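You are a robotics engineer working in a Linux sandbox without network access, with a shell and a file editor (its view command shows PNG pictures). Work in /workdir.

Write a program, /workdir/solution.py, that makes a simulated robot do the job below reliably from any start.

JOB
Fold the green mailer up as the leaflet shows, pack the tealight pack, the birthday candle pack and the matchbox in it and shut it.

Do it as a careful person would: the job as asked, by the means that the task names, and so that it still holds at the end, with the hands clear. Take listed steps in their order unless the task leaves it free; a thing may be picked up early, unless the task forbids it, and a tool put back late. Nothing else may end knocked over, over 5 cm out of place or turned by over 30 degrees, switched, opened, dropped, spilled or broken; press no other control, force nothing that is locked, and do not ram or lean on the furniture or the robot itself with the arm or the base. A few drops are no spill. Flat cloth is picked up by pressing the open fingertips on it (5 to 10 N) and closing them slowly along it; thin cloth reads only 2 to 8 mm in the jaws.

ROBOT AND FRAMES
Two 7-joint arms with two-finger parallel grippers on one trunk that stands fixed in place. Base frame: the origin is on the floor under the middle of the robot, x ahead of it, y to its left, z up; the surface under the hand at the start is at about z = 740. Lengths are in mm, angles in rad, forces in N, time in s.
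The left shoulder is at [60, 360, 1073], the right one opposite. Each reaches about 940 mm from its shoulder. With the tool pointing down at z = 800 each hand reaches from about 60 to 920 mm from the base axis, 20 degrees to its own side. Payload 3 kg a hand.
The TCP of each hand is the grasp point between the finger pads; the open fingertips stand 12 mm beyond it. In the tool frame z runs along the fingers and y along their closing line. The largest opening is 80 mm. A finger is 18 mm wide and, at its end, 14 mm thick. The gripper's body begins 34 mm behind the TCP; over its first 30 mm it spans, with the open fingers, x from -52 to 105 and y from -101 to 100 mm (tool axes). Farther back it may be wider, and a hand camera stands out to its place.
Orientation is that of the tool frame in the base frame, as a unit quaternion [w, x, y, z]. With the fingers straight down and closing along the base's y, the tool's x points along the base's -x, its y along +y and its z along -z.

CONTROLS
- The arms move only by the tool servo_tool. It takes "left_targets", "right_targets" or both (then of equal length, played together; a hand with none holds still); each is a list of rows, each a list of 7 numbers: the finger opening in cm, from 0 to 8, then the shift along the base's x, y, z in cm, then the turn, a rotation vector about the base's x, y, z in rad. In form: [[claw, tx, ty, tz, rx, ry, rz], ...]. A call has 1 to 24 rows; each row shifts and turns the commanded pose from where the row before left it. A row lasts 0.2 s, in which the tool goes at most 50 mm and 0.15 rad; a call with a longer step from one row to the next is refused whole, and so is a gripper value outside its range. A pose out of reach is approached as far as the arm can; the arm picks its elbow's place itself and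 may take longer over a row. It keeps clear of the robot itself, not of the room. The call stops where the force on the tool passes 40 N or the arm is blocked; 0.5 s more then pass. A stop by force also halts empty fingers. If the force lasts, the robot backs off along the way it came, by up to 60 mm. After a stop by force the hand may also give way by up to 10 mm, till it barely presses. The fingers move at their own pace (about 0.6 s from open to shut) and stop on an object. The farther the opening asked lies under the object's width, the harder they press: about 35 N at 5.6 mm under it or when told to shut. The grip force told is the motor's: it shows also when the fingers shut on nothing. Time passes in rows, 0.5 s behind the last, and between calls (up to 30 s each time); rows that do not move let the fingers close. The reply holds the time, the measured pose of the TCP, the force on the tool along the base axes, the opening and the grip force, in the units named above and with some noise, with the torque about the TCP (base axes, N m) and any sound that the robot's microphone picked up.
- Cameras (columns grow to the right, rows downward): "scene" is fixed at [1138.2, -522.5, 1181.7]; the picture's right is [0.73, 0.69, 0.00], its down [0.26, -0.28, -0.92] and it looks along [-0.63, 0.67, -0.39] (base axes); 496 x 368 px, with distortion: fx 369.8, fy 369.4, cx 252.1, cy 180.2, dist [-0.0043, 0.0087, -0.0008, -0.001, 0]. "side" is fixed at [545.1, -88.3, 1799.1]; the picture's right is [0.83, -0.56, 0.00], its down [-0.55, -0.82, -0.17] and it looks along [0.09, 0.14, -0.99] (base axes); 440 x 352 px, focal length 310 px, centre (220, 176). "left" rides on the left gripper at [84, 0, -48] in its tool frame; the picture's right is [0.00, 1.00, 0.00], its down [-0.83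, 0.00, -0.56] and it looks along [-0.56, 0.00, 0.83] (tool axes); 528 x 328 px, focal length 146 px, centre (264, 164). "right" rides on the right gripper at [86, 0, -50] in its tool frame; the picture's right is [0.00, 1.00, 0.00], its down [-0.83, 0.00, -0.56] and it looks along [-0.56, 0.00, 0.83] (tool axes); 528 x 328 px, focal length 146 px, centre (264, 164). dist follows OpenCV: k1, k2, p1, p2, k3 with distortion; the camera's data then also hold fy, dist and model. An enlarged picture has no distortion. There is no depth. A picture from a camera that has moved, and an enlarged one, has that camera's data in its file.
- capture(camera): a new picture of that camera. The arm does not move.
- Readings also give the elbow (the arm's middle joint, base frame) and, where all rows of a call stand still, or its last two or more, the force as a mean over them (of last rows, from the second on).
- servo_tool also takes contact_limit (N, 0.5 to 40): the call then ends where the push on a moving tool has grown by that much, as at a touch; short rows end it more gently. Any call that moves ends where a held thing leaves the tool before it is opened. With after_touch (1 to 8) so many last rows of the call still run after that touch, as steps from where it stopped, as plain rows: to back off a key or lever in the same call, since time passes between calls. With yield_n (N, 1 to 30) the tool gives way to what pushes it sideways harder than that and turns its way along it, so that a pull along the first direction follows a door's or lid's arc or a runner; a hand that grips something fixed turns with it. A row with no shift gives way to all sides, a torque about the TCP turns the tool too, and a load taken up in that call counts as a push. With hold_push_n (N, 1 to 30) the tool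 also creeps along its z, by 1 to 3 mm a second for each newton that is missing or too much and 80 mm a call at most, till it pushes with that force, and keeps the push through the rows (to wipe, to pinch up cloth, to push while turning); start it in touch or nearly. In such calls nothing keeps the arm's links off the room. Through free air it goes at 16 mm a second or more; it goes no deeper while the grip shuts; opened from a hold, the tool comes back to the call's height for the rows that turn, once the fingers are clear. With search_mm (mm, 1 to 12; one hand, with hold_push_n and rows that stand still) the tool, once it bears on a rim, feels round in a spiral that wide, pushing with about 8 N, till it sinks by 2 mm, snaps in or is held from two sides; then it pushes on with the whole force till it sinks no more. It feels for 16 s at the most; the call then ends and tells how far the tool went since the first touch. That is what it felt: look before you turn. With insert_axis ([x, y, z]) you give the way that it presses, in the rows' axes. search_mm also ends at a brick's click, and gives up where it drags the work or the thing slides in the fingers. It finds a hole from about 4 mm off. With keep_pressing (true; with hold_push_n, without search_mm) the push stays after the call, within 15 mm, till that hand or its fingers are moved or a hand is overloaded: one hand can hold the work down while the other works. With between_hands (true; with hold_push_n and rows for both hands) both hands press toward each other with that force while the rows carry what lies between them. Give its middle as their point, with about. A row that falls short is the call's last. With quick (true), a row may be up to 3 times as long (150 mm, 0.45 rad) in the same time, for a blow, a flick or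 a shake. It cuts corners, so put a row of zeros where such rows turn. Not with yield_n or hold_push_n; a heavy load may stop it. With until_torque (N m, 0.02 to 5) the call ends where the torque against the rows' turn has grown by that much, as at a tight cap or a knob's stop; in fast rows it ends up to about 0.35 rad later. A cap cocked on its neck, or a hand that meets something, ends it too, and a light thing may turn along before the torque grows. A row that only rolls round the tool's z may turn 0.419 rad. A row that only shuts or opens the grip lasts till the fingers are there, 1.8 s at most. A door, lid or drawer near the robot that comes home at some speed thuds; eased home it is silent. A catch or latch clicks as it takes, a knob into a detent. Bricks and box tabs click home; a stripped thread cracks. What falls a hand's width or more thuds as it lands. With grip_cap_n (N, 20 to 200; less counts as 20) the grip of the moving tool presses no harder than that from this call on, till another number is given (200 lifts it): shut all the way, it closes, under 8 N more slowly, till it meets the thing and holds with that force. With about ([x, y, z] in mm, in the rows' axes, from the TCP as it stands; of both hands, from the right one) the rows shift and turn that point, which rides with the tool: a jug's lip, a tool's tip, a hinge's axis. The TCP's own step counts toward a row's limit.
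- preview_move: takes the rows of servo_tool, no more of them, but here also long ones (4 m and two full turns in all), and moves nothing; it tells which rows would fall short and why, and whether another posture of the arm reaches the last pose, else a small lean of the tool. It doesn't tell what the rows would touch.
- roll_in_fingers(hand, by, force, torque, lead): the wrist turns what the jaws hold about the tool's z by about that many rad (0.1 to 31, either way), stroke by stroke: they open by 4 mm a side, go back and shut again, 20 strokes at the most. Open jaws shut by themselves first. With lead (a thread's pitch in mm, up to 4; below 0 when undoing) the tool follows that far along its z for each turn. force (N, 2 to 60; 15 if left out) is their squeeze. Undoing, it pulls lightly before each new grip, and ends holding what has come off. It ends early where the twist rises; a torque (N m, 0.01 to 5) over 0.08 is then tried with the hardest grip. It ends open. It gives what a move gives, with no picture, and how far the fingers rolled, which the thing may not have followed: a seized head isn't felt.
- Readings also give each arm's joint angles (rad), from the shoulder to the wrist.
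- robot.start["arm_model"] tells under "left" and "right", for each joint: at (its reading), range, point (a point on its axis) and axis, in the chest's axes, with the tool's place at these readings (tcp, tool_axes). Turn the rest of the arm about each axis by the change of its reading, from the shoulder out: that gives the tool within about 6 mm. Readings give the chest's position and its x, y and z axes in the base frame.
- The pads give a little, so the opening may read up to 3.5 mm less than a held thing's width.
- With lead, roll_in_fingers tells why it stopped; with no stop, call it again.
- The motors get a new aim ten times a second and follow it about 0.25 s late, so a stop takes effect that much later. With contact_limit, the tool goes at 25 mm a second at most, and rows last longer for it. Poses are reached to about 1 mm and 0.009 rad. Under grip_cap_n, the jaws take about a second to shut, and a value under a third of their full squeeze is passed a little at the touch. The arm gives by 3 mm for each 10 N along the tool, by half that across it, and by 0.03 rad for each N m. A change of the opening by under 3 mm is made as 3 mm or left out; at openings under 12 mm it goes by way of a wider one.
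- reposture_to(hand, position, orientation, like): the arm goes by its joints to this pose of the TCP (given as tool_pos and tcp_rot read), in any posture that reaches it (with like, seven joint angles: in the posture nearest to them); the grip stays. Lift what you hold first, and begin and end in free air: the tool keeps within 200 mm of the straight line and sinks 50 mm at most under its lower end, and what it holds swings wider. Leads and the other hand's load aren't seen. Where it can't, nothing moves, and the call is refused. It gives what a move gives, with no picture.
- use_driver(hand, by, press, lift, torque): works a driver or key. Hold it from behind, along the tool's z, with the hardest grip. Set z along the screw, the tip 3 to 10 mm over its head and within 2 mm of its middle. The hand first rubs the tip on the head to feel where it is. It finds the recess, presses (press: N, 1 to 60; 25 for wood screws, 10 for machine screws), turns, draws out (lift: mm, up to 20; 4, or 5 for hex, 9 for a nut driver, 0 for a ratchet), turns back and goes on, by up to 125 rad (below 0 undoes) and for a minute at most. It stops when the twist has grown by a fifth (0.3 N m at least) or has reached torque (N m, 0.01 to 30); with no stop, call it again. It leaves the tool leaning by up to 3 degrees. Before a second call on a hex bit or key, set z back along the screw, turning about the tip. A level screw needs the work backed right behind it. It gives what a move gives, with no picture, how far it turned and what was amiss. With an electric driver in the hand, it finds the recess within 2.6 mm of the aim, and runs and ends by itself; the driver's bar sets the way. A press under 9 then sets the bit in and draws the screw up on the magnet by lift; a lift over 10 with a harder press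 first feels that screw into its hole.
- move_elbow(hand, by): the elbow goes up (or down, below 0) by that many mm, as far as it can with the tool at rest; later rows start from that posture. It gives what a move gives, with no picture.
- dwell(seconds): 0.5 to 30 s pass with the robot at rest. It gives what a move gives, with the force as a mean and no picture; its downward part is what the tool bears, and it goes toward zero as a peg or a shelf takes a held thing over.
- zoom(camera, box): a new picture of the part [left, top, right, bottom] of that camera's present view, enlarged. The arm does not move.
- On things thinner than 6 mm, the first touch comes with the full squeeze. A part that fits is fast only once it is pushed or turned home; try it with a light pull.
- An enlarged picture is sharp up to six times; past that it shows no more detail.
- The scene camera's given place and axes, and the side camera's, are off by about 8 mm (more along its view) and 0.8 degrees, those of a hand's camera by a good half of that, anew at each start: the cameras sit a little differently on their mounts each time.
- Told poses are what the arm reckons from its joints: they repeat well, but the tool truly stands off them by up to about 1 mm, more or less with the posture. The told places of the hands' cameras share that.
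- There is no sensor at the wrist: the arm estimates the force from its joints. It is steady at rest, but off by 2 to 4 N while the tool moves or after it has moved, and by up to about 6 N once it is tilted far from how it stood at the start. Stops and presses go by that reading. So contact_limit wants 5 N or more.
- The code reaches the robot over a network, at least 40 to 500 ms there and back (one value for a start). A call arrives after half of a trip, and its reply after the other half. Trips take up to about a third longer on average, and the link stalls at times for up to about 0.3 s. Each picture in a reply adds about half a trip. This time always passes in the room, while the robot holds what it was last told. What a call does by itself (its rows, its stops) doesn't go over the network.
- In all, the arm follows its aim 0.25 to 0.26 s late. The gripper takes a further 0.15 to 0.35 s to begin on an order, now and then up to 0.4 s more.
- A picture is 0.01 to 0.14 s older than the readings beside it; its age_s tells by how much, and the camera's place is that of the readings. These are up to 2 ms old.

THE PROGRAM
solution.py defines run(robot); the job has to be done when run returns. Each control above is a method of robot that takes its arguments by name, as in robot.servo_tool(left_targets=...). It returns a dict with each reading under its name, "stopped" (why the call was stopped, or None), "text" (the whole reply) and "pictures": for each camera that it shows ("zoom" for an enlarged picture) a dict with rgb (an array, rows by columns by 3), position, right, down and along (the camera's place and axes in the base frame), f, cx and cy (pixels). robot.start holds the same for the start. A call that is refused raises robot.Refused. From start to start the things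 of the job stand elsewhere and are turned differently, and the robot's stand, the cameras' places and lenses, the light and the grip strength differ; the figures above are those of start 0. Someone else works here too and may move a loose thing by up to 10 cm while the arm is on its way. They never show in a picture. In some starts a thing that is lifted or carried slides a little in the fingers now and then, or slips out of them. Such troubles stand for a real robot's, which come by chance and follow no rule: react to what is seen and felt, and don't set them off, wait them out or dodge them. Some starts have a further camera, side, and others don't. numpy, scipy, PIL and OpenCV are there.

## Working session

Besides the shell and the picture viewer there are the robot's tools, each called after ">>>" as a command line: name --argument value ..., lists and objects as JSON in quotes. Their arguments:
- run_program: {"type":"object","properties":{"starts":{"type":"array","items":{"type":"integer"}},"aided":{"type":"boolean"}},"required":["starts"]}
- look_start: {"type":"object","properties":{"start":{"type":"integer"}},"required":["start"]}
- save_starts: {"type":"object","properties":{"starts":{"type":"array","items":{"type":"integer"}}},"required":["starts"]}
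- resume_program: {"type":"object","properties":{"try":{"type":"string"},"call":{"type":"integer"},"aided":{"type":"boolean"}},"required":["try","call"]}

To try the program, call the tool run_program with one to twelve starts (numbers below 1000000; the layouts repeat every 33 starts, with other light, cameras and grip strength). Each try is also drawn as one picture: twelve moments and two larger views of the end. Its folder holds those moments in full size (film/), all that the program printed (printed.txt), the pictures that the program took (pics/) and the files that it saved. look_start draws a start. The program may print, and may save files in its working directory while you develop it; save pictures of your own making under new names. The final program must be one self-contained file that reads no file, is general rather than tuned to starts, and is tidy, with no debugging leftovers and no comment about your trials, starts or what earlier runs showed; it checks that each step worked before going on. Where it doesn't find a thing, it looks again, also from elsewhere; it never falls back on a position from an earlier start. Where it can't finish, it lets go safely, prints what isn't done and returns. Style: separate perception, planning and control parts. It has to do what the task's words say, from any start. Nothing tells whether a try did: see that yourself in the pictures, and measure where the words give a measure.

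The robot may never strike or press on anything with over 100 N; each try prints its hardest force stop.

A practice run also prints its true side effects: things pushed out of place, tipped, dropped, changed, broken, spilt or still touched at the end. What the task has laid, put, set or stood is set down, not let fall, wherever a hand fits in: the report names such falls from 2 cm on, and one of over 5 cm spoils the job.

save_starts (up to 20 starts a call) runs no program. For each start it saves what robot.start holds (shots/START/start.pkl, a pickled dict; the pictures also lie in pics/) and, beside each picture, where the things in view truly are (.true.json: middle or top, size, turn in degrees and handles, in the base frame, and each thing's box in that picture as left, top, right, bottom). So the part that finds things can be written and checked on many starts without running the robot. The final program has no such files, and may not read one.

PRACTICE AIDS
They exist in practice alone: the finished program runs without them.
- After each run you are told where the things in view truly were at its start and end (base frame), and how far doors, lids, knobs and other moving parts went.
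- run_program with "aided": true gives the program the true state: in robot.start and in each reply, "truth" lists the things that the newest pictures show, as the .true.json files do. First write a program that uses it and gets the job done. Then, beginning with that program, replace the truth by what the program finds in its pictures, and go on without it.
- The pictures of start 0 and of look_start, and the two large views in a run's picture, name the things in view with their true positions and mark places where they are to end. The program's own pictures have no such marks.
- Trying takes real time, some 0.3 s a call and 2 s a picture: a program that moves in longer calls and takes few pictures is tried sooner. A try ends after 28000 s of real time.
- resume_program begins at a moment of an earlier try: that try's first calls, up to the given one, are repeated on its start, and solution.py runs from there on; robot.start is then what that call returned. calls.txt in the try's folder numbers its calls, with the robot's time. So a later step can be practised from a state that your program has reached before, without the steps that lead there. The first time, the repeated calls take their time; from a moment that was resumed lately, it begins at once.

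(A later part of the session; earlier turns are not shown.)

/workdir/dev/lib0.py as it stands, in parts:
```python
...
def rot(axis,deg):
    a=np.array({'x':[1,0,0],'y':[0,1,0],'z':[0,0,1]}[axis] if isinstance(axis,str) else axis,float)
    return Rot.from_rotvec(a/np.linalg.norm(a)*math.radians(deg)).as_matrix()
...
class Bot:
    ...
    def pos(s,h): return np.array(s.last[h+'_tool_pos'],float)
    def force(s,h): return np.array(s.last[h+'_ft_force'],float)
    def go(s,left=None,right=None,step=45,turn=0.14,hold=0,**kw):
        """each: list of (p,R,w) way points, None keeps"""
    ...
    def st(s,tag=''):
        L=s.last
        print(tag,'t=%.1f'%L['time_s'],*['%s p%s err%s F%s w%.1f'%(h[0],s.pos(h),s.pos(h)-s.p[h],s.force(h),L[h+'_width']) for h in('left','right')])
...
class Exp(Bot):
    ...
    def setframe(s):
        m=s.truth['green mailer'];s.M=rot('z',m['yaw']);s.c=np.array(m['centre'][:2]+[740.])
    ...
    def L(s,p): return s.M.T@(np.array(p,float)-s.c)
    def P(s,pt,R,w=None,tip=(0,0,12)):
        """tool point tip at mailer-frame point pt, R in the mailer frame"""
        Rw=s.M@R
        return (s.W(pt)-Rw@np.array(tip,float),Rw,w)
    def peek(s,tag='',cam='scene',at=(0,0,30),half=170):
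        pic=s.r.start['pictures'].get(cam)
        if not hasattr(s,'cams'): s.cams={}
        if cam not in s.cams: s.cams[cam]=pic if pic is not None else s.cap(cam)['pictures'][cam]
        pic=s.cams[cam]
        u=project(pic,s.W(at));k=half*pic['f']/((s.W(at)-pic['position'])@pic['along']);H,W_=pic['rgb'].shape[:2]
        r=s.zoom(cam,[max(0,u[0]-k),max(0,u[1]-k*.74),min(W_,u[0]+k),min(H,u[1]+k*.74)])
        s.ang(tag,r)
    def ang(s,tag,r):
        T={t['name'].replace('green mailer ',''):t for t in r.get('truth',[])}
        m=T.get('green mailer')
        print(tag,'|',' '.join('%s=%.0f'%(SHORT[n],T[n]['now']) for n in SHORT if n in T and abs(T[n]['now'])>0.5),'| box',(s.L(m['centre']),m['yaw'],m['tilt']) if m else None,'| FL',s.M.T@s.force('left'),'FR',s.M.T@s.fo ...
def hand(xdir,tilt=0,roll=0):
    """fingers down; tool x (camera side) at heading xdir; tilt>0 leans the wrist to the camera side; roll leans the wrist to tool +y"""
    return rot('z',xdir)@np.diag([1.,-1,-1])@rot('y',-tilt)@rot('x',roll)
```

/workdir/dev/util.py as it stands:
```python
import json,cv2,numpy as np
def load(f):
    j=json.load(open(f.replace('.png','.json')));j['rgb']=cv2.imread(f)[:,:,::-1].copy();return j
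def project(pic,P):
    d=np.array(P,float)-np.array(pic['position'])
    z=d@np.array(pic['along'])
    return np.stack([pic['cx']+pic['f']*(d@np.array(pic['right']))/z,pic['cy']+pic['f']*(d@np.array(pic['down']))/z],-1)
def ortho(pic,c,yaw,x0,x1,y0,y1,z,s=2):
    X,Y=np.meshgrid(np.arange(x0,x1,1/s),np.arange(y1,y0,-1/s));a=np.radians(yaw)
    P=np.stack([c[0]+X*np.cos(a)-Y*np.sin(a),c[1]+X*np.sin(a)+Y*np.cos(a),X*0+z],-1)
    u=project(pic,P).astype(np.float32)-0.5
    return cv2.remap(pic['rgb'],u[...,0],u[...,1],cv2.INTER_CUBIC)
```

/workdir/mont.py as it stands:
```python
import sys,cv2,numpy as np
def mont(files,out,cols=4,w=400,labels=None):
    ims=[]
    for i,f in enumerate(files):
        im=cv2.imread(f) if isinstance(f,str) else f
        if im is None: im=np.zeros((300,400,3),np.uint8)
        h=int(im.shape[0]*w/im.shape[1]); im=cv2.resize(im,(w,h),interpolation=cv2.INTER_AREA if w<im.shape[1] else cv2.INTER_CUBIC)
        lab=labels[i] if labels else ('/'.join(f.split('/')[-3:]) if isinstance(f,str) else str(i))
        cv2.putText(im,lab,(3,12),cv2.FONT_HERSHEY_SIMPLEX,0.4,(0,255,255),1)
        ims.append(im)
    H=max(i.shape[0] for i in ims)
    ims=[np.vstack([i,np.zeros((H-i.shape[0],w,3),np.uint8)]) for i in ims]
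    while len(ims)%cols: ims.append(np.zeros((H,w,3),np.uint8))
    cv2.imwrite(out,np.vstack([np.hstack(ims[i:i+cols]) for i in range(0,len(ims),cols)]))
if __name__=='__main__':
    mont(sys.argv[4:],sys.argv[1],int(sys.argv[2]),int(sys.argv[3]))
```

>>> run_program --starts '[0]' --aided true

```text
start 0: the program ran to its end; ended at 22 s after 20 calls; force stops 0; side effects: parcel is still touched; picture: runs/004_start0/film.png
truly, at the start (base frame, mm): green mailer middle [518.0, 186.0, 741.0], turned -23.0 degrees; tealight pack middle [647.0, -114.0, 749.0], turned 82.0 degrees; green mailer inside top [519.0, 190.0, 743.0], turned -23.0 degrees; birthday candle pack middle [774.0, -51.0, 748.0], turned -132.0 degrees; matchbox middle [760.0, 27.0, 748.0], turned -127.0 degrees; green mailer back wall middle [553.0, 270.0, 741.0], turned to -0.0 degrees (shut 90.0, open 0.0); green mailer left back ear middle [450.0, 312.0, 741.0], turned to 0.0 degrees (shut 90.0, open 0.0); green mailer lid middle [588.0, 353.0, 741.0], turned to -0.0 degrees (shut 90.0, open 0.0); green mailer right back ear middle [655.0, 226.0, 741.0], turned to 0.0 degrees (shut 90.0, open 0.0); green mailer left outer wall middle [406.0, 233.0, 741.0], turned to -0.0 degrees (shut 90.0, open 0.0); green mailer left lid wing middle [495.0, 393.0, 741.0], turned to 0.0 degrees (shut 90.0, open 0.0); green mailer right outer wall middle [629.0, 139.0, 741.0], turned to -0.0 degrees (shut 90.0, open 0.0); green mailer right lid wing middle [681.0, 315.0, 741.0], turned to 0.0 degrees (shut 90.0, open 0.0); green mailer left wall top middle [373.0, 246.0, 741.0], turned to 0.0 degrees (shut 90.0, open 0.0); green mailer front wall middle [483.0, 102.0, 741.0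], turned to 0.0 degrees (shut 90.0, open 0.0); green mailer right wall top middle [663.0, 125.0, 741.0], turned to 0.0 degrees (shut 90.0, open 0.0)
truly, at the end (base frame, mm): green mailer middle [519.0, 188.0, 741.0], turned -23.0 degrees; tealight pack middle [647.0, -114.0, 749.0], turned 82.0 degrees; green mailer inside top [521.0, 192.0, 743.0], turned -23.0 degrees; birthday candle pack middle [774.0, -51.0, 748.0], turned -132.0 degrees; matchbox middle [760.0, 27.0, 748.0], turned -127.0 degrees; green mailer back wall middle [555.0, 272.0, 741.0], turned to -0.0 degrees (shut 90.0, open 0.0); green mailer front wall middle [484.0, 104.0, 742.0], turned to 0.0 degrees (shut 90.0, open 0.0); green mailer left front ear middle [382.0, 148.0, 742.0], turned to 0.0 degrees (shut 90.0, open 0.0); green mailer left back ear middle [452.0, 314.0, 742.0], turned to 0.0 degrees (shut 90.0, open 0.0); green mailer left outer wall middle [408.0, 235.0, 742.0], turned to 0.0 degrees (shut 90.0, open 0.0); green mailer right back ear middle [657.0, 228.0, 742.0], turned to 0.0 degrees (shut 90.0, open 0.0); green mailer right outer wall middle [631.0, 141.0, 742.0], turned to 0.0 degrees (shut 90.0, open 0.0); green mailer lid middle [590.0, 355.0, 742.0], turned to 0.0 degrees (shut 90.0, open 0.0); green mailer left wall top middle [375.0, 249.0, 742.0], turned to -0.0 degrees (shut 90.0, open 0.0); green mailer right wall top middle [664.0, 127.0, 742.0], turned to -0.0 degrees (shut 90.0, open 0.0); green mailer right front ear middle [587.0, 62.0, 742.0], turned to 0.0 degrees (shut 90.0, open 0.0)
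truly, parts that move: green mailer back wall turns from 90 (shut) to 0 (open) degrees: -0 at the start, -0 to -0 on the way, -0 at the end; green mailer left back ear turns from 90 (shut) to 0 (open) degrees: 0 at the start, 0 to 0 on the way, 0 at the end; green mailer lid turns from 90 (shut) to 0 (open) degrees: -0 at the start, -0 to -0 on the way, 0 at the end; green mailer right back ear turns from 90 (shut) to 0 (open) degrees: 0 at the start, 0 to 0 on the way, 0 at the end; green mailer left outer wall turns from 90 (shut) to 0 (open) degrees: -0 at the start, -0 to -0 on the way, 0 at the end; green mailer left lid wing turns from 90 (shut) to 0 (open) degrees: 0 at the start, 0 to 0 on the way, 0 at the end; green mailer right outer wall turns from 90 (shut) to 0 (open) degrees: -0 at the start, -0 to -0 on the way, 0 at the end; green mailer right lid wing turns from 90 (shut) to 0 (open) degrees: 0 at the start, 0 to 0 on the way, 0 at the end
[[-1.  0.  0.]
 [ 0.  1.  0.]
 [ 0.  0. -1.]] [[ 0.   1.  -0. ]
 [ 0.9 -0.  -0.5]
 [-0.5  0.  -0.9]]
 t=3.6 l p[531.6 218.3 850.2] err[-0.5 -0.8 -0.2] F[-0.1  0.7 -2.4] w0.0 r p[416.9  22.8 852.2] err[ 0.4 -0.9  0.2] F[-1.9 -0.9  0.6] w80.0
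 t=4.8 l p[532.3 219.  765.8] err[ 0.2 -0.1  0.4] F[ 0.1  0.2 -1.3] w0.0 r p[418.5  27.3 762.1] err[ 0.  -1.   0.1] F[ 0.1 -0.1  0.5] w80.0
STOP stopped in row 3 (left hand): the force on the tool changed by as much as was asked; the commanded pose now lies on the row's line, as far along as the tool got
touch t=6.1 l p[531.4 218.6 758.3] err[0. 0. 0.] F[ 0.3  0.1 -1.7] w0.0 r p[418.6  27.1 762.2] err[ 0.1 -1.2  0.2] F[ 0.4 -0.2  0.6] w80.0
[-0.4 35.2 18.3] time_s: 6.1
left_tool_pos: [531.4, 218.6, 758.3]
left_tcp_rot: [0.142, 0.806, 0.531, -0.217]
left_ft_force: [0.3, 0.1, -1.7]
left_torque: [-0.17, 0.16, -0.01]
left_width: 0.0
left_finger_force: 24.9
l
STOP stopped in row 5 (right hand): the force on the tool changed by as much as was asked; the commanded pose now lies on the row's line, as far along as the tool got
touch t=7.7 l p[531.5 218.5 758.3] err[ 0.1 -0.1  0. ] F[ 0.1 -0.2 -1.7] w0.0 r p[418.6  27.4 753.1] err[0. 0. 0.] F[ 0.2 -1.1  1.4] w80.0
[ -29.5 -184.8   13.1]
 t=8.9 l p[531.4 218.4 758.3] err[ 0.  -0.2  0. ] F[ 0.1 -0.2 -1.7] w0.0 r p[418.6  27.3 753. ] err[ 0.1 -1.   0.7] F[ 0.1 -1.4  3.3] w80.0
before |  | box (array([0., 0., 1.]), -23.0, 0) | FL [ 0.2 -0.1 -1.7] FR [ 0.6 -1.2  3.3]
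-126 [-0.3 -2.7  4.2] [ 0.3 -0.1 -1.6]
-124 [-0.7 -1.9  3.4] [ 0.3 -0.1 -1.7]
-123 [-1.1 -3.2  4.2] [ 0.3 -0.1 -1.7]
-122 [-1.2 -3.6  4.5] [ 0.2 -0.1 -1.7]
-121 [-0.3 -2.4  4.3] [ 0.2 -0.2 -1.6]
pushed |  | box (array([0.1, 2.2, 2. ]), -23.0, 0) | FL [ 0.2 -0.2 -1.6] FR [-0.3 -2.4  4.3]
a10 |  | box (array([0.1, 2.2, 2. ]), -23.0, 0) | FL [ 0.1 -0.2 -1.4] FR [ 0.1 -0.6 -0.2]
a20 |  | box (array([0.1, 2.2, 2. ]), -23.0, 0) | FL [ 0.3 -0.2 -1.6] FR [ 1.7 -0.7  1. ]
a40 |  | box (array([0.1, 2.2, 1. ]), -23.0, 0) | FL [ 0.1 -0.2 -1.3] FR [ 2.7 -0.9  0. ]
a60 |  | box (array([0.1, 2.2, 1. ]), -23.0, 0) | FL [ 0.2 -0.1 -1.4] FR [ 2.6 -0.3 -0.1]
```

```bash
cd /workdir; cat > last.sh <<'E'
#!/bin/bash
# usage: last.sh cols width [n pics]
d=$(ls -d runs/* | tail -1); echo $d
python3 mont.py /tmp/m.png ${1:-3} ${2:-450} $(ls $d/pics/*.png | grep -v /000_ | tail -${3:-12})
E
chmod +x last.sh; ./last.sh
```

```text
runs/004_start0
```

View /tmp/m.png

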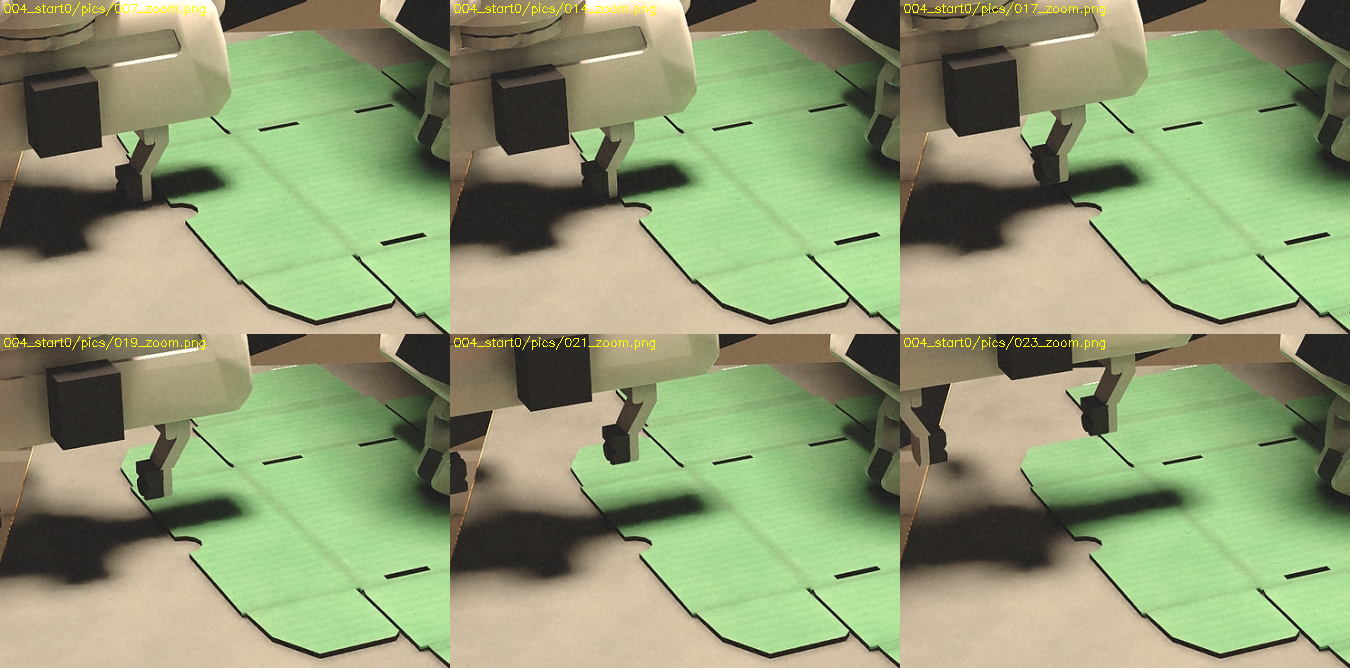

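```bash
cd /workdir; cat > dev/e2.py <<'E'
def run(robot):
    b=Exp(robot)
    RH=hand(90,30)
    RP=hand(180)   # tool y = mailer +y
    tip=(0,54,12)
    b.go(left=b.P((0,30,100),RH,0),right=b.P((-30,-135,100),RP,80,tip))
    b.go(left=b.P((0,30,15),RH,0),right=b.P((-30,-130,10),RP,80,tip))
    b.go(left=b.P((0,30,3.5),RH,0),right=b.P((-30,-130,0.8),RP,80,tip),step=5,hold=2);b.st()
    for y in (-126,-124,-123,-122,-121,-120):
        b.go(right=b.P((-30,y,0.8),RP,80,tip),hold=2);print(y,b.M.T@b.force('right'),b.M.T@b.force('left'),b.L(b.pos('right')))
    b.peek('pushed',at=(0,-90,20),half=120)
    for a in (10,20,40,60):
        b.go(right=[b.P((-30,-59-61*math.cos(math.radians(t)),0.3+61*math.sin(math.radians(t))),RP,80,tip) for t in (a-7,a-3,a)],hold=1)
        b.peek('a%d'%a,at=(0,-90,20),half=120)
    b.go(right=b.P((-30,-135,40),RP,80,tip),hold=3)
    b.peek('rel',at=(0,-90,20),half=120)
E
cat dev/lib0.py dev/e2.py > solution.py
```

```text
(no output)
```

>>> run_program --starts '[0]' --aided true

```text
start 0: the program ran to its end; ended at 22 s after 20 calls; force stops 0; side effects: parcel is still touched; picture: runs/005_start0/film.png
truly, at the start (base frame, mm): green mailer middle [518.0, 186.0, 741.0], turned -23.0 degrees; tealight pack middle [647.0, -114.0, 749.0], turned 82.0 degrees; green mailer inside top [519.0, 190.0, 743.0], turned -23.0 degrees; birthday candle pack middle [774.0, -51.0, 748.0], turned -132.0 degrees; matchbox middle [760.0, 27.0, 748.0], turned -127.0 degrees; green mailer back wall middle [553.0, 270.0, 741.0], turned to -0.0 degrees (shut 90.0, open 0.0); green mailer left back ear middle [450.0, 312.0, 741.0], turned to 0.0 degrees (shut 90.0, open 0.0); green mailer lid middle [588.0, 353.0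, 741.0], turned to -0.0 degrees (shut 90.0, open 0.0); green mailer right back ear middle [655.0, 226.0, 741.0], turned to 0.0 degrees (shut 90.0, open 0.0); green mailer left outer wall middle [406.0, 233.0, 741.0], turned to -0.0 degrees (shut 90.0, open 0.0); green mailer left lid wing middle [495.0, 393.0, 741.0], turned to 0.0 degrees (shut 90.0, open 0.0); green mailer right outer wall middle [629.0, 139.0, 741.0], turned to -0.0 degrees (shut 90.0, open 0.0); green mailer right lid wing middle [681.0, 315.0, 741.0], turned to 0.0 degrees (shut 90.0, open 0.0); green mailer left wall top middle [373.0, 246.0, 741.0], turned to 0.0 degrees (shut 90.0, open 0.0); green mailer front wall middle [483.0, 102.0, 741.0], turned to 0.0 degrees (shut 90.0, open 0.0); green mailer right wall top middle [663.0, 125.0, 741.0], turned to 0.0 degrees (shut 90.0, open 0.0)
truly, at the end (base frame, mm): green mailer middle [520.0, 189.0, 741.0], turned -24.0 degrees; tealight pack middle [647.0, -114.0, 749.0], turned 82.0 degrees; green mailer inside top [522.0, 193.0, 743.0], turned -24.0 degrees; birthday candle pack middle [774.0, -51.0, 748.0], turned -132.0 degrees; matchbox middle [760.0, 27.0, 748.0], turned -127.0 degrees; green mailer back wall middle [557.0, 273.0, 741.0], turned to -0.0 degrees (shut 90.0, open 0.0); green mailer front wall middle [485.0, 108.0, 754.0], turned to 23.7 degrees (shut 90.0, open 0.0); green mailer left back ear middle [454.0, 316.0, 742.0], turned to 0.0 degrees (shut 90.0, open 0.0); green mailer right back ear middle [658.0, 227.0, 742.0], turned to 0.0 degrees (shut 90.0, open 0.0); green mailer left outer wall middle [409.0, 238.0, 742.0], turned to 0.6 degrees (shut 90.0, open 0.0); green mailer right outer wall middle [631.0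, 141.0, 742.0], turned to 0.6 degrees (shut 90.0, open 0.0); green mailer left front ear middle [383.0, 154.0, 754.0], turned to 0.0 degrees (shut 90.0, open 0.0); green mailer lid middle [593.0, 355.0, 741.0], turned to 0.0 degrees (shut 90.0, open 0.0); green mailer left wall top middle [377.0, 252.0, 742.0], turned to 0.0 degrees (shut 90.0, open 0.0); green mailer right wall top middle [664.0, 126.0, 742.0], turned to -0.0 degrees (shut 90.0, open 0.0); green mailer right front ear middle [587.0, 64.0, 754.0], turned to 0.0 degrees (shut 90.0, open 0.0)
truly, parts that move: green mailer back wall turns from 90 (shut) to 0 (open) degrees: -0 at the start, -0 to 2.4 on the way, -0 at the end; green mailer left back ear turns from 90 (shut) to 0 (open) degrees: 0 at the start, 0 to 0 on the way, 0 at the end; green mailer lid turns from 90 (shut) to 0 (open) degrees: -0 at the start, -0 to -0 on the way, 0 at the end; green mailer right back ear turns from 90 (shut) to 0 (open) degrees: 0 at the start, 0 to 0 on the way, 0 at the end; green mailer left outer wall turns from 90 (shut) to 0 (open) degrees: -0 at the start, -0 to 0.8 on the way, 0.6 at the end; green mailer left lid wing turns from 90 (shut) to 0 (open) degrees: 0 at the start, 0 to 0 on the way, 0 at the end; green mailer right outer wall turns from 90 (shut) to 0 (open) degrees: -0 at the start, -0 to 0.8 on the way, 0.6 at the end; green mailer right lid wing turns from 90 (shut) to 0 (open) degrees: 0 at the start, 0 to 0 on the way, 0 at the end
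 t=6.4 l p[531.6 218.7 758. ] err[-0.5 -0.4  4.1] F[-4.  -0.1  9.8] w0.0 r p[418.8  28.1 753.1] err[ 0.3 -0.2  0.3] F[-0.1  0.   0. ] w80.0
-126 [-0.4 -0.7  0.7] [-3.6 -1.7  9.9] [ -29.3 -180.4   13. ]
-124 [ 0.3 -0.4 -0.8] [-3.4 -1.7  9.9] [ -29.6 -178.7   13. ]
-123 [-0.  -1.5  1.4] [-3.4 -1.7  9.6] [ -29.5 -178.1   12.8]
-122 [-0.5 -2.4 -0.3] [-3.2 -1.5  9.7] [ -29.4 -177.7   12.9]
-121 [ 0.2 -3.6  0. ] [-2.1 -0.1  9.3] [ -29.5 -176.5   13. ]
-120 [-0.8 -4.2  0.3] [-1.9  0.1  9.4] [ -29.2 -176.3   12.9]
pushed |  | box (array([0.5, 1.3, 1. ]), -23.0, 0) | FL [-1.9  0.1  9.4] FR [-0.8 -4.2  0.3]
a10 | F=6 | box (array([0.1, 2.2, 2. ]), -23.0, 0) | FL [-2.3  0.5  9.9] FR [ 0.8 -2.9 -2.3]
a20 | B=2 F=10 | box (array([0.1, 2.2, 4. ]), -23.0, 2) | FL [-2.4  1.6 11.3] FR [ 0.5 -5.7 -2.4]
a40 | B=2 F=28 lo=1 ro=1 | box (array([1.2, 4.9, 4. ]), -24.0, 2) | FL [-1.   5.3  9.7] FR [ 0.1 -8.   0.7]
a60 | F=54 lo=1 ro=1 | box (array([1.2, 4.9, 1. ]), -24.0, 0) | FL [0.1 5.7 7.6] FR [ 1.1 -7.1  4.3]
rel | F=24 lo=1 ro=1 | box (array([0.7, 3.5, 1. ]), -24.0, 0) | FL [-1.2  3.7  8.2] FR [ 2.1  0.  -0.1]
```

```bash
cd /workdir; ./last.sh 3 400
```

```text
runs/005_start0
```

View /tmp/m.png

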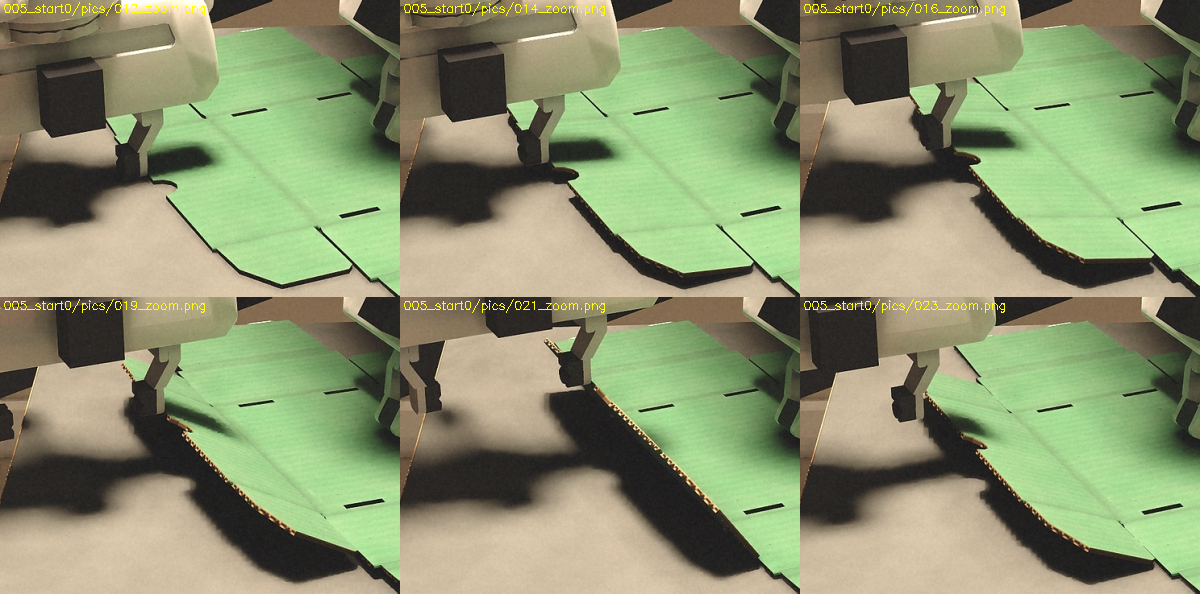

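```bash
cd /workdir; cat > dev/e3.py <<'E'
def run(robot):
    b=Exp(robot)
    RH=hand(90,30)
    RP=hand(180)   # tool y = mailer +y
    tip=(0,54,12)
    b.setframe()
    cs=lambda t:(math.cos(math.radians(t)),math.sin(math.radians(t)))
    def at(a):
        c,s=cs(a)
        if a<90: return b.P((-30,-59-64*c-1.5*s,1.5+64*s-10),RP,80,tip)
        return b.P((-30,-59-54*c-1.5*s,1.5+54*s-1.5*c),RP,80,tip)
    pk=lambda t:b.peek(t,at=(0,-70,30),half=130)
    for top in (75,90,110,130,150):
        b.go(right=[at(a) for a in range(30,top+1,10)]+[at(top)],hold=3);pk('at%d'%top)
        b.go(right=[at(a) for a in range(top,25,-10)],hold=1);pk('rel')
    robot.dwell(seconds=20);pk('20s')
    robot.dwell(seconds=30);robot.dwell(seconds=30);pk('80s')
E
cat dev/lib0.py dev/e3.py > solution.py
```

```text
(no output)
```

>>> resume_program --try "runs/005_start0" --call 20 --aided true

```text
start 0: the program ran to its end; ended at 134 s after 26 calls; force stops 1, the hardest at 40 N; side effects: parcel is still touched; picture: runs/006_start0/film.png
truly, at the start (base frame, mm): green mailer middle [518.0, 186.0, 741.0], turned -23.0 degrees; tealight pack middle [647.0, -114.0, 749.0], turned 82.0 degrees; green mailer inside top [519.0, 190.0, 743.0], turned -23.0 degrees; birthday candle pack middle [774.0, -51.0, 748.0], turned -132.0 degrees; matchbox middle [760.0, 27.0, 748.0], turned -127.0 degrees; green mailer back wall middle [553.0, 270.0, 741.0], turned to -0.0 degrees (shut 90.0, open 0.0); green mailer left back ear middle [450.0, 312.0, 741.0], turned to 0.0 degrees (shut 90.0, open 0.0); green mailer lid middle [588.0, 353.0, 741.0], turned to -0.0 degrees (shut 90.0, open 0.0); green mailer right back ear middle [655.0, 226.0, 741.0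], turned to 0.0 degrees (shut 90.0, open 0.0); green mailer left outer wall middle [406.0, 233.0, 741.0], turned to -0.0 degrees (shut 90.0, open 0.0); green mailer left lid wing middle [495.0, 393.0, 741.0], turned to 0.0 degrees (shut 90.0, open 0.0); green mailer right outer wall middle [629.0, 139.0, 741.0], turned to -0.0 degrees (shut 90.0, open 0.0); green mailer right lid wing middle [681.0, 315.0, 741.0], turned to 0.0 degrees (shut 90.0, open 0.0); green mailer left wall top middle [373.0, 246.0, 741.0], turned to 0.0 degrees (shut 90.0, open 0.0); green mailer front wall middle [483.0, 102.0, 741.0], turned to 0.0 degrees (shut 90.0, open 0.0); green mailer right wall top middle [663.0, 125.0, 741.0], turned to 0.0 degrees (shut 90.0, open 0.0)
truly, at the end (base frame, mm): green mailer middle [527.0, 202.0, 741.0], turned -24.0 degrees; tealight pack middle [647.0, -114.0, 749.0], turned 82.0 degrees; green mailer inside top [529.0, 205.0, 743.0], turned -24.0 degrees; birthday candle pack middle [774.0, -51.0, 748.0], turned -132.0 degrees; matchbox middle [760.0, 27.0, 748.0], turned -127.0 degrees; green mailer back wall middle [565.0, 285.0, 741.0], turned to -0.0 degrees (shut 90.0, open 0.0); green mailer front wall middle [492.0, 123.0, 759.0], turned to 32.4 degrees (shut 90.0, open 0.0); green mailer left outer wall middle [417.0, 251.0, 742.0], turned to 0.0 degrees (shut 90.0, open 0.0); green mailer right outer wall middle [638.0, 152.0, 742.0], turned to 0.0 degrees (shut 90.0, open 0.0); green mailer left front ear middle [391.0, 170.0, 758.0], turned to -0.0 degrees (shut 90.0, open 0.0); green mailer left back ear middle [463.0, 330.0, 742.0], turned to 0.1 degrees (shut 90.0, open 0.0); green mailer right back ear middle [666.0, 238.0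, 742.0], turned to 0.0 degrees (shut 90.0, open 0.0); green mailer right front ear middle [594.0, 78.0, 758.0], turned to -0.0 degrees (shut 90.0, open 0.0); green mailer left wall top middle [384.0, 266.0, 742.0], turned to -0.0 degrees (shut 90.0, open 0.0); green mailer right wall top middle [670.0, 137.0, 742.0], turned to -0.0 degrees (shut 90.0, open 0.0); green mailer lid middle [602.0, 367.0, 741.0], turned to 0.0 degrees (shut 90.0, open 0.0)
truly, parts that move: green mailer back wall turns from 90 (shut) to 0 (open) degrees: -0 at the start, -0 to 2.4 on the way, -0 at the end; green mailer left back ear turns from 90 (shut) to 0 (open) degrees: 0 at the start, 0 to 0.1 on the way, 0.1 at the end; green mailer lid turns from 90 (shut) to 0 (open) degrees: -0 at the start, -0 to -0 on the way, 0 at the end; green mailer right back ear turns from 90 (shut) to 0 (open) degrees: 0 at the start, 0 to 0 on the way, 0 at the end; green mailer left outer wall turns from 90 (shut) to 0 (open) degrees: -0 at the start, -0 to 0.8 on the way, 0 at the end; green mailer left lid wing turns from 90 (shut) to 0 (open) degrees: 0 at the start, 0 to 0 on the way, 0 at the end; green mailer right outer wall turns from 90 (shut) to 0 (open) degrees: -0 at the start, -0 to 0.8 on the way, 0 at the end; green mailer right lid wing turns from 90 (shut) to 0 (open) degrees: 0 at the start, 0 to 0 on the way, 0 at the end
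at75 | F=66 | box (array([1.2, 7.1, 1. ]), -24.0, 0) | FL [-0.7  3.5  8.4] FR [ 0.1 -5.1  3.4]
rel | F=33 | box (array([1.2, 7.1, 1. ]), -24.0, 0) | FL [-1.   3.3  8.8] FR [ 0.4  0.9 -1. ]
STOP stopped in row 7 (left hand): the force on the tool passed its limit at 40 N (the readings are from after the stop); the commanded pose is now the measured one
at90 | F=32 | box (array([ 1.1, 14.7,  1. ]), -24.0, 0) | FL [ 0.7  0.9 -1.3] FR [-0.6  1.4  0.5]
rel | F=32 | box (array([ 1.1, 14.7,  1. ]), -24.0, 0) | FL [ 0.8  0.2 -1.6] FR [ 0.4 -1.6 -0.6]
at110 | F=32 | box (array([ 1.1, 14.7,  1. ]), -24.0, 0) | FL [ 0.5  0.2 -1.4] FR [-0.4  0.1 -1. ]
rel | F=32 | box (array([ 1.1, 14.7,  1. ]), -24.0, 0) | FL [ 0.6  0.1 -1.4] FR [1.  0.  0.7]
at130 | F=32 | box (array([ 1.1, 14.7,  2. ]), -24.0, 0) | FL [ 0.5  0.2 -1.6] FR [ 0.5 -1.1  0. ]
rel | F=32 | box (array([ 1.1, 14.7,  1. ]), -24.0, 0) | FL [ 0.5  0.2 -1.5] FR [ 1.   0.5 -1. ]
at150 | F=32 | box (array([ 1.6, 16. ,  1. ]), -24.0, 0) | FL [ 2.2 12.2 -6. ] FR [ -2.6 -16.   14.4]
rel | F=32 | box (array([ 1.1, 14.7,  1. ]), -24.0, 0) | FL [ 0.5  0.2 -1.6] FR [ 1.6 -0.7 -0.3]
20s | F=32 | box (array([ 1.1, 14.7,  1. ]), -24.0, 0) | FL [ 0.5  0.2 -1.6] FR [ 1.6 -0.7 -0.3]
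80s | F=32 | box (array([ 1.1, 14.7,  1. ]), -24.0, 0) | FL [ 0.5  0.2 -1.6] FR [ 1.6 -0.7 -0.3]
```

```bash
cd /workdir; ./last.sh 4 330
```

```text
runs/006_start0
```

View /tmp/m.png

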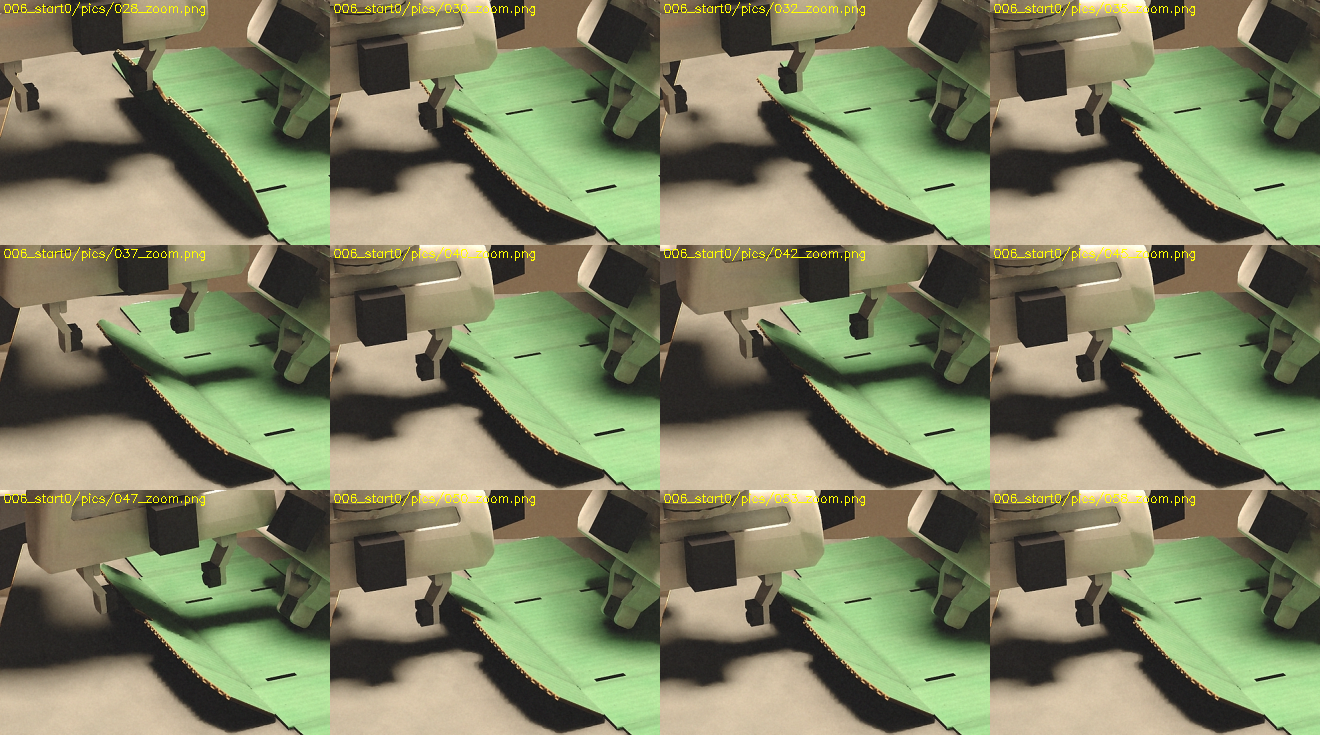

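```bash
cd /workdir; python3 - <<'E'
import sys,pickle;sys.path.insert(0,'dev')
from util import *
from mont import mont
ims=[]
for s in range(20):
    d=pickle.load(open(f'shots/{s}/start.pkl','rb'))
    A=ortho(d['pictures']['side'],[0,0],-90,-700,700,100,1200,741,0.25)
    B=ortho(d['pictures']['scene'],[0,0],-90,-700,700,100,1200,741,0.25)
    B[B.sum(2)==0]=A[B.sum(2)==0]
    B=B[:,:,::-1].copy()
    for x in range(200,1200,100):
        for y in range(-600,700,100): cv2.circle(B,(int((700-y)/4),int((1200-x)/4)),1+(y==0 and x==500),(255,0,0),-1)
    ims.append(B)
mont(ims,'/tmp/m.png',5,330)
E
```

```text
(no output)
```

View /tmp/m.png

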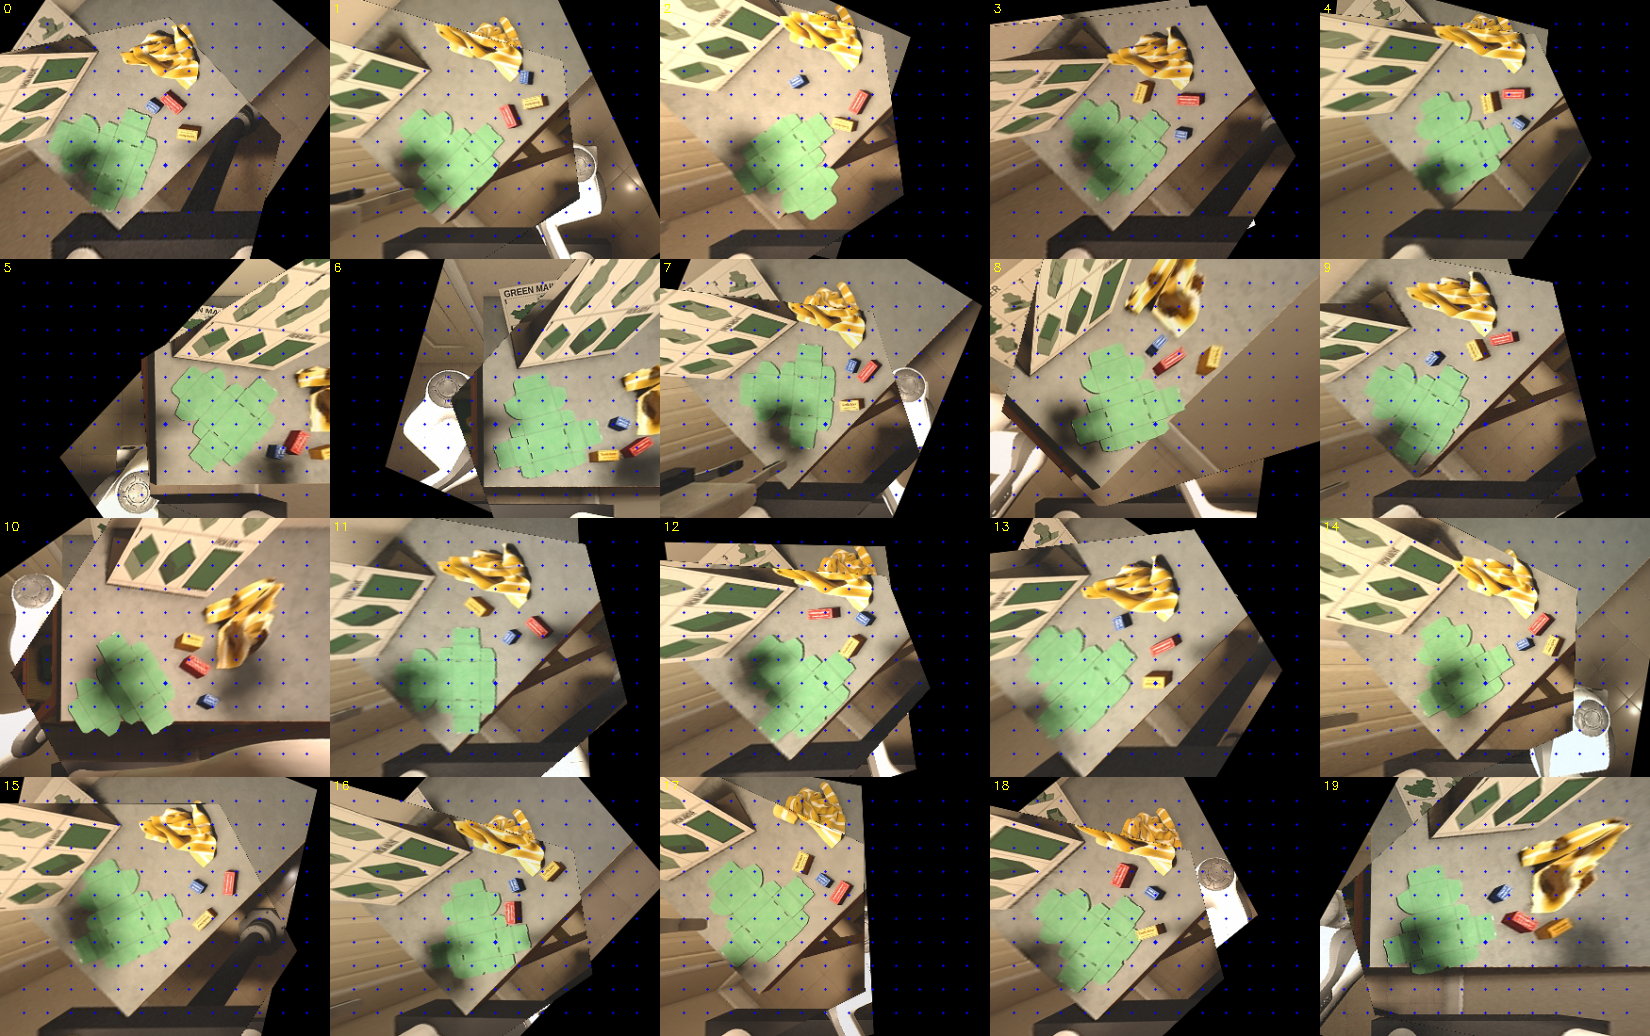

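```bash
cd /workdir; cat > dev/geo.py <<'E'
# ---- geometry: hands, arms, blank
def T4(R=np.eye(3),p=(0,0,0)):
    T=np.eye(4);T[:3,:3]=R;T[:3,3]=p;return T
def box(x0,x1,y0,y1,z0,z1,R=np.eye(3)):
    return (R@np.array([(x0+x1)/2,(y0+y1)/2,(z0+z1)/2]),R,np.abs([x1-x0,y1-y0,z1-z0])/2)
def hand_boxes(w):
    h=w/2
    B={'tip+':box(-9,9,h,h+14,-6,12),'tip-':box(-9,9,-h-14,-h,-6,12),
       'fin+':box(-10,10,h+6,h+22,-20,-6),'fin-':box(-10,10,-h-22,-h-6,-20,-6),
       'root+':box(-10,10,h+12,h+26,-34,-20),'root-':box(-10,10,-h-26,-h-12,-34,-20),
       'palm':box(-22,22,-100,100,-55,-34),'palm2':box(-27,27,-103,103,-78,-55),'palm3':box(-32,32,-103,103,-100,-78),
       'blk':box(-52,-22,-16,16,-82,-35),'plug':box(-12,12,40,104,-126,-100),
       'stalk':box(30,80,-5,5,-100,-62),
       'wrist':box(-42,42,-42,42,-260,-100),'wrist2':box(-42,42,-42,42,-260,-100,rot('z',45)),
       'nose':box(40,90,-30,30,-140,-105,rot('z',225))}
    B['cam']=(np.array([93.5,0,-61.5]),rot('y',-34),np.array([15.,15,15]))
    return B
def place(B,R,p): return {k:(R@c+p,R@A,h) for k,(c,A,h) in B.items()}
def box_pts(b,step=8):
    c,A,h=b;g=[np.linspace(-v,v,max(2,int(2*v/step)+2)) for v in h]
    P=np.stack(np.meshgrid(*g,indexing='ij'),-1).reshape(-1,3)
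    P=P[(np.abs(P)>h-1e-6).sum(1)>=2]
    return P@A.T+c
def sd(b,P):
    c,A,h=b;q=np.abs((P-c)@A)-h
    return np.linalg.norm(np.maximum(q,0),axis=1)+np.minimum(q.max(1),0)
def clear(A,B,skip=()):
    best=(1e9,None,None)
    for ka,a in A.items():
        pa=None
        for kb,b in B.items():
            if ka in skip or kb in skip: continue
            if np.linalg.norm(a[0]-b[0])-np.linalg.norm(a[2])-np.linalg.norm(b[2])>best[0]: continue
            if pa is None: pa=box_pts(a)
            d=min(sd(b,pa).min(),sd(a,box_pts(b)).min())
            if d<best[0]: best=(round(float(d),1),ka,kb)
    return best
def lowest(A,skip=('tip+','tip-')):
    return min((round(float(c[2]-np.abs(R[2])@h),1),k) for k,(c,R,h) in A.items() if k not in skip)
# panel: parent, pivot, axis, rectangle in the flat blank
PAN={'base':(None,None,None,(-88,88,-59,59)),
 'F':('base',(0,-59),(-1,0),(-85,85,-123,-59)),'B':('base',(0,59),(1,0),(-85,85,59,124)),
 'lid':('B',(0,124),(1,0),(-77,77,124,238.6)),'tf':('lid',(0,238.6),(1,0),(-72,72,238.6,297))}
for n,g in(('l',-1),('r',1)):
    PAN[n+'fe']=('F',(85*g,0),(0,-g),(85*g,139*g,-121,-61.5))
    PAN[n+'be']=('B',(85*g,0),(0,-g),(85*g,139*g,61.5,121))
    PAN[n+'o']=('base',(88.3*g,0),(0,-g),(88.3*g,153.2*g,-60.5,60.5))
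    PAN[n+'t']=(n+'o',(153.2*g,0),(0,-g),(153.2*g,160*g,-56,56))
    PAN[n+'i']=(n+'t',(160*g,0),(0,-g),(160*g,222*g,-54,54))
    PAN[n+'w']=('lid',(77*g,0),(0,-g),(77*g,128*g,140,225))
def panel_T(ang):
    T={}
    for k,(par,pv,ax,_) in PAN.items():
        if par is None: T[k]=np.eye(4);continue
        R=rot([*ax,0],ang.get(k,0)+1e-9);p=np.array([*pv,1.5]);T[k]=T[par]@T4(R,p-R@p)
    return T
def panel_boxes(ang):
    out={}
    for k,T in panel_T(ang).items():
        c,A,h=box(*PAN[k][3],0,3);out[k]=(T[:3,:3]@c+T[:3,3],T[:3,:3],h)
    return out
def draw(groups,az,el,at=(0,0,60),scale=1.1,size=(520,440)):
    V=(rot('z',az)@rot('x',90-el)).T
    im=np.full((size[1],size[0],3),245,np.uint8);faces=[]
    for B,col in groups:
        for c,A,h in B.values():
            for i in range(3):
                j,k=(i+1)%3,(i+2)%3
                for sg in(-1,1):
                    n=V@(A[:,i]*sg)
                    if n[2]<=0: continue
                    nj,nk=max(1,int(h[j]/12)),max(1,int(h[k]/12))
                    for u in range(nj):
                        for v in range(nk):
                            q=np.array([c+A[:,i]*sg*h[i]+A[:,j]*h[j]*(2*(u+a)/nj-1)+A[:,k]*h[k]*(2*(v+b)/nk-1) for a,b in((0,0),(0,1),(1,1),(1,0))])
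                            q=(q-at)@V.T;faces.append((q[:,2].mean(),q[:,:2],np.array(col)*(0.45+0.55*abs(n@[.3,.5,.81]))))
    for _,q,col in sorted(faces,key=lambda f:f[0]):
        cv2.fillConvexPoly(im,np.int32(np.c_[size[0]/2+q[:,0]*scale,size[1]*.62-q[:,1]*scale]*8),tuple(map(float,col)),cv2.LINE_8,3)
    return im
E
cat > dev/chk.py <<'E'
exec(open('/workdir/dev/lib0.py').read());exec(open('/workdir/dev/geo.py').read())
def HB(pt,R,w,tip=(0,0,12)): return place(hand_boxes(w),R,np.array(pt,float)-R@np.array(tip,float))
E
python3 - <<'E'
exec(open('/workdir/dev/chk.py').read())
cs=lambda t:(math.cos(math.radians(t)),math.sin(math.radians(t)))
H=HB((0,30,3.5),hand(90,30),0);print(lowest(H))
for a in (60,70,80,90):
    c,s=cs(a);W=HB((-30,-59-64*c-1.5*s+3,1.5+64*s-10),hand(180),80,(0,54,12));print(a,clear(H,W))
print()
H=HB((0,45,3),hand(270,-40),60,(-9,0,12));print(lowest(H))
for a in (60,90,120,135,150):
    c,s=cs(a);W=HB((45,-59-54*c-1.5*s,1.5+54*s),hand(180,-10),80,(0,54,12));print(a,clear(H,W),clear(H,panel_boxes({'F':a}),('base','tip+','tip-')))
E
```

```text
(0.3, 'cam')
60 (55.3, 'nose', 'palm3')
70 (45.3, 'nose', 'palm3')
80 (34.6, 'nose', 'palm3')
90 (23.5, 'nose', 'palm3')

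(11.4, 'blk')
60 (39.1, 'cam', 'palm2') (8.4, 'blk', 'B')
90 (18.2, 'cam', 'palm2') (8.4, 'blk', 'B')
120 (14.1, 'cam', 'palm3') (8.4, 'blk', 'B')
135 (14.1, 'cam', 'palm3') (8.4, 'blk', 'B')
150 (14.1, 'cam', 'palm3') (8.4, 'blk', 'B')
```

```bash
cd /workdir; ls runs/006_start0/film; sed -n 18,40p runs/006_start0/calls.txt; python3 mont.py /tmp/m.png 3 500 $(ls runs/006_start0/film/*.png | sed -n 3,5p)
```

```text
00_0s.png
01_6s.png
02_13s.png
03_24s.png
04_24s.png
05_31s.png
06_37s.png
07_44s.png
08_52s.png
09_103s.png
10_134s.png
11_134s.png
18 20.2 s zoom
19 21.8 s servo_tool
20 21.9 s zoom
21 24.4 s servo_tool
22 24.5 s capture
23 24.7 s zoom
24 26.6 s servo_tool
25 26.7 s zoom
26 28.5 s servo_tool
27 28.6 s zoom
28 30.9 s servo_tool
29 31.0 s zoom
30 34.4 s servo_tool
31 34.5 s zoom
32 37.2 s servo_tool
33 37.3 s zoom
34 40.9 s servo_tool
35 41.0 s zoom
36 44.1 s servo_tool
37 44.2 s zoom
38 48.3 s servo_tool
39 48.4 s zoom
40 51.9 s servo_tool
```

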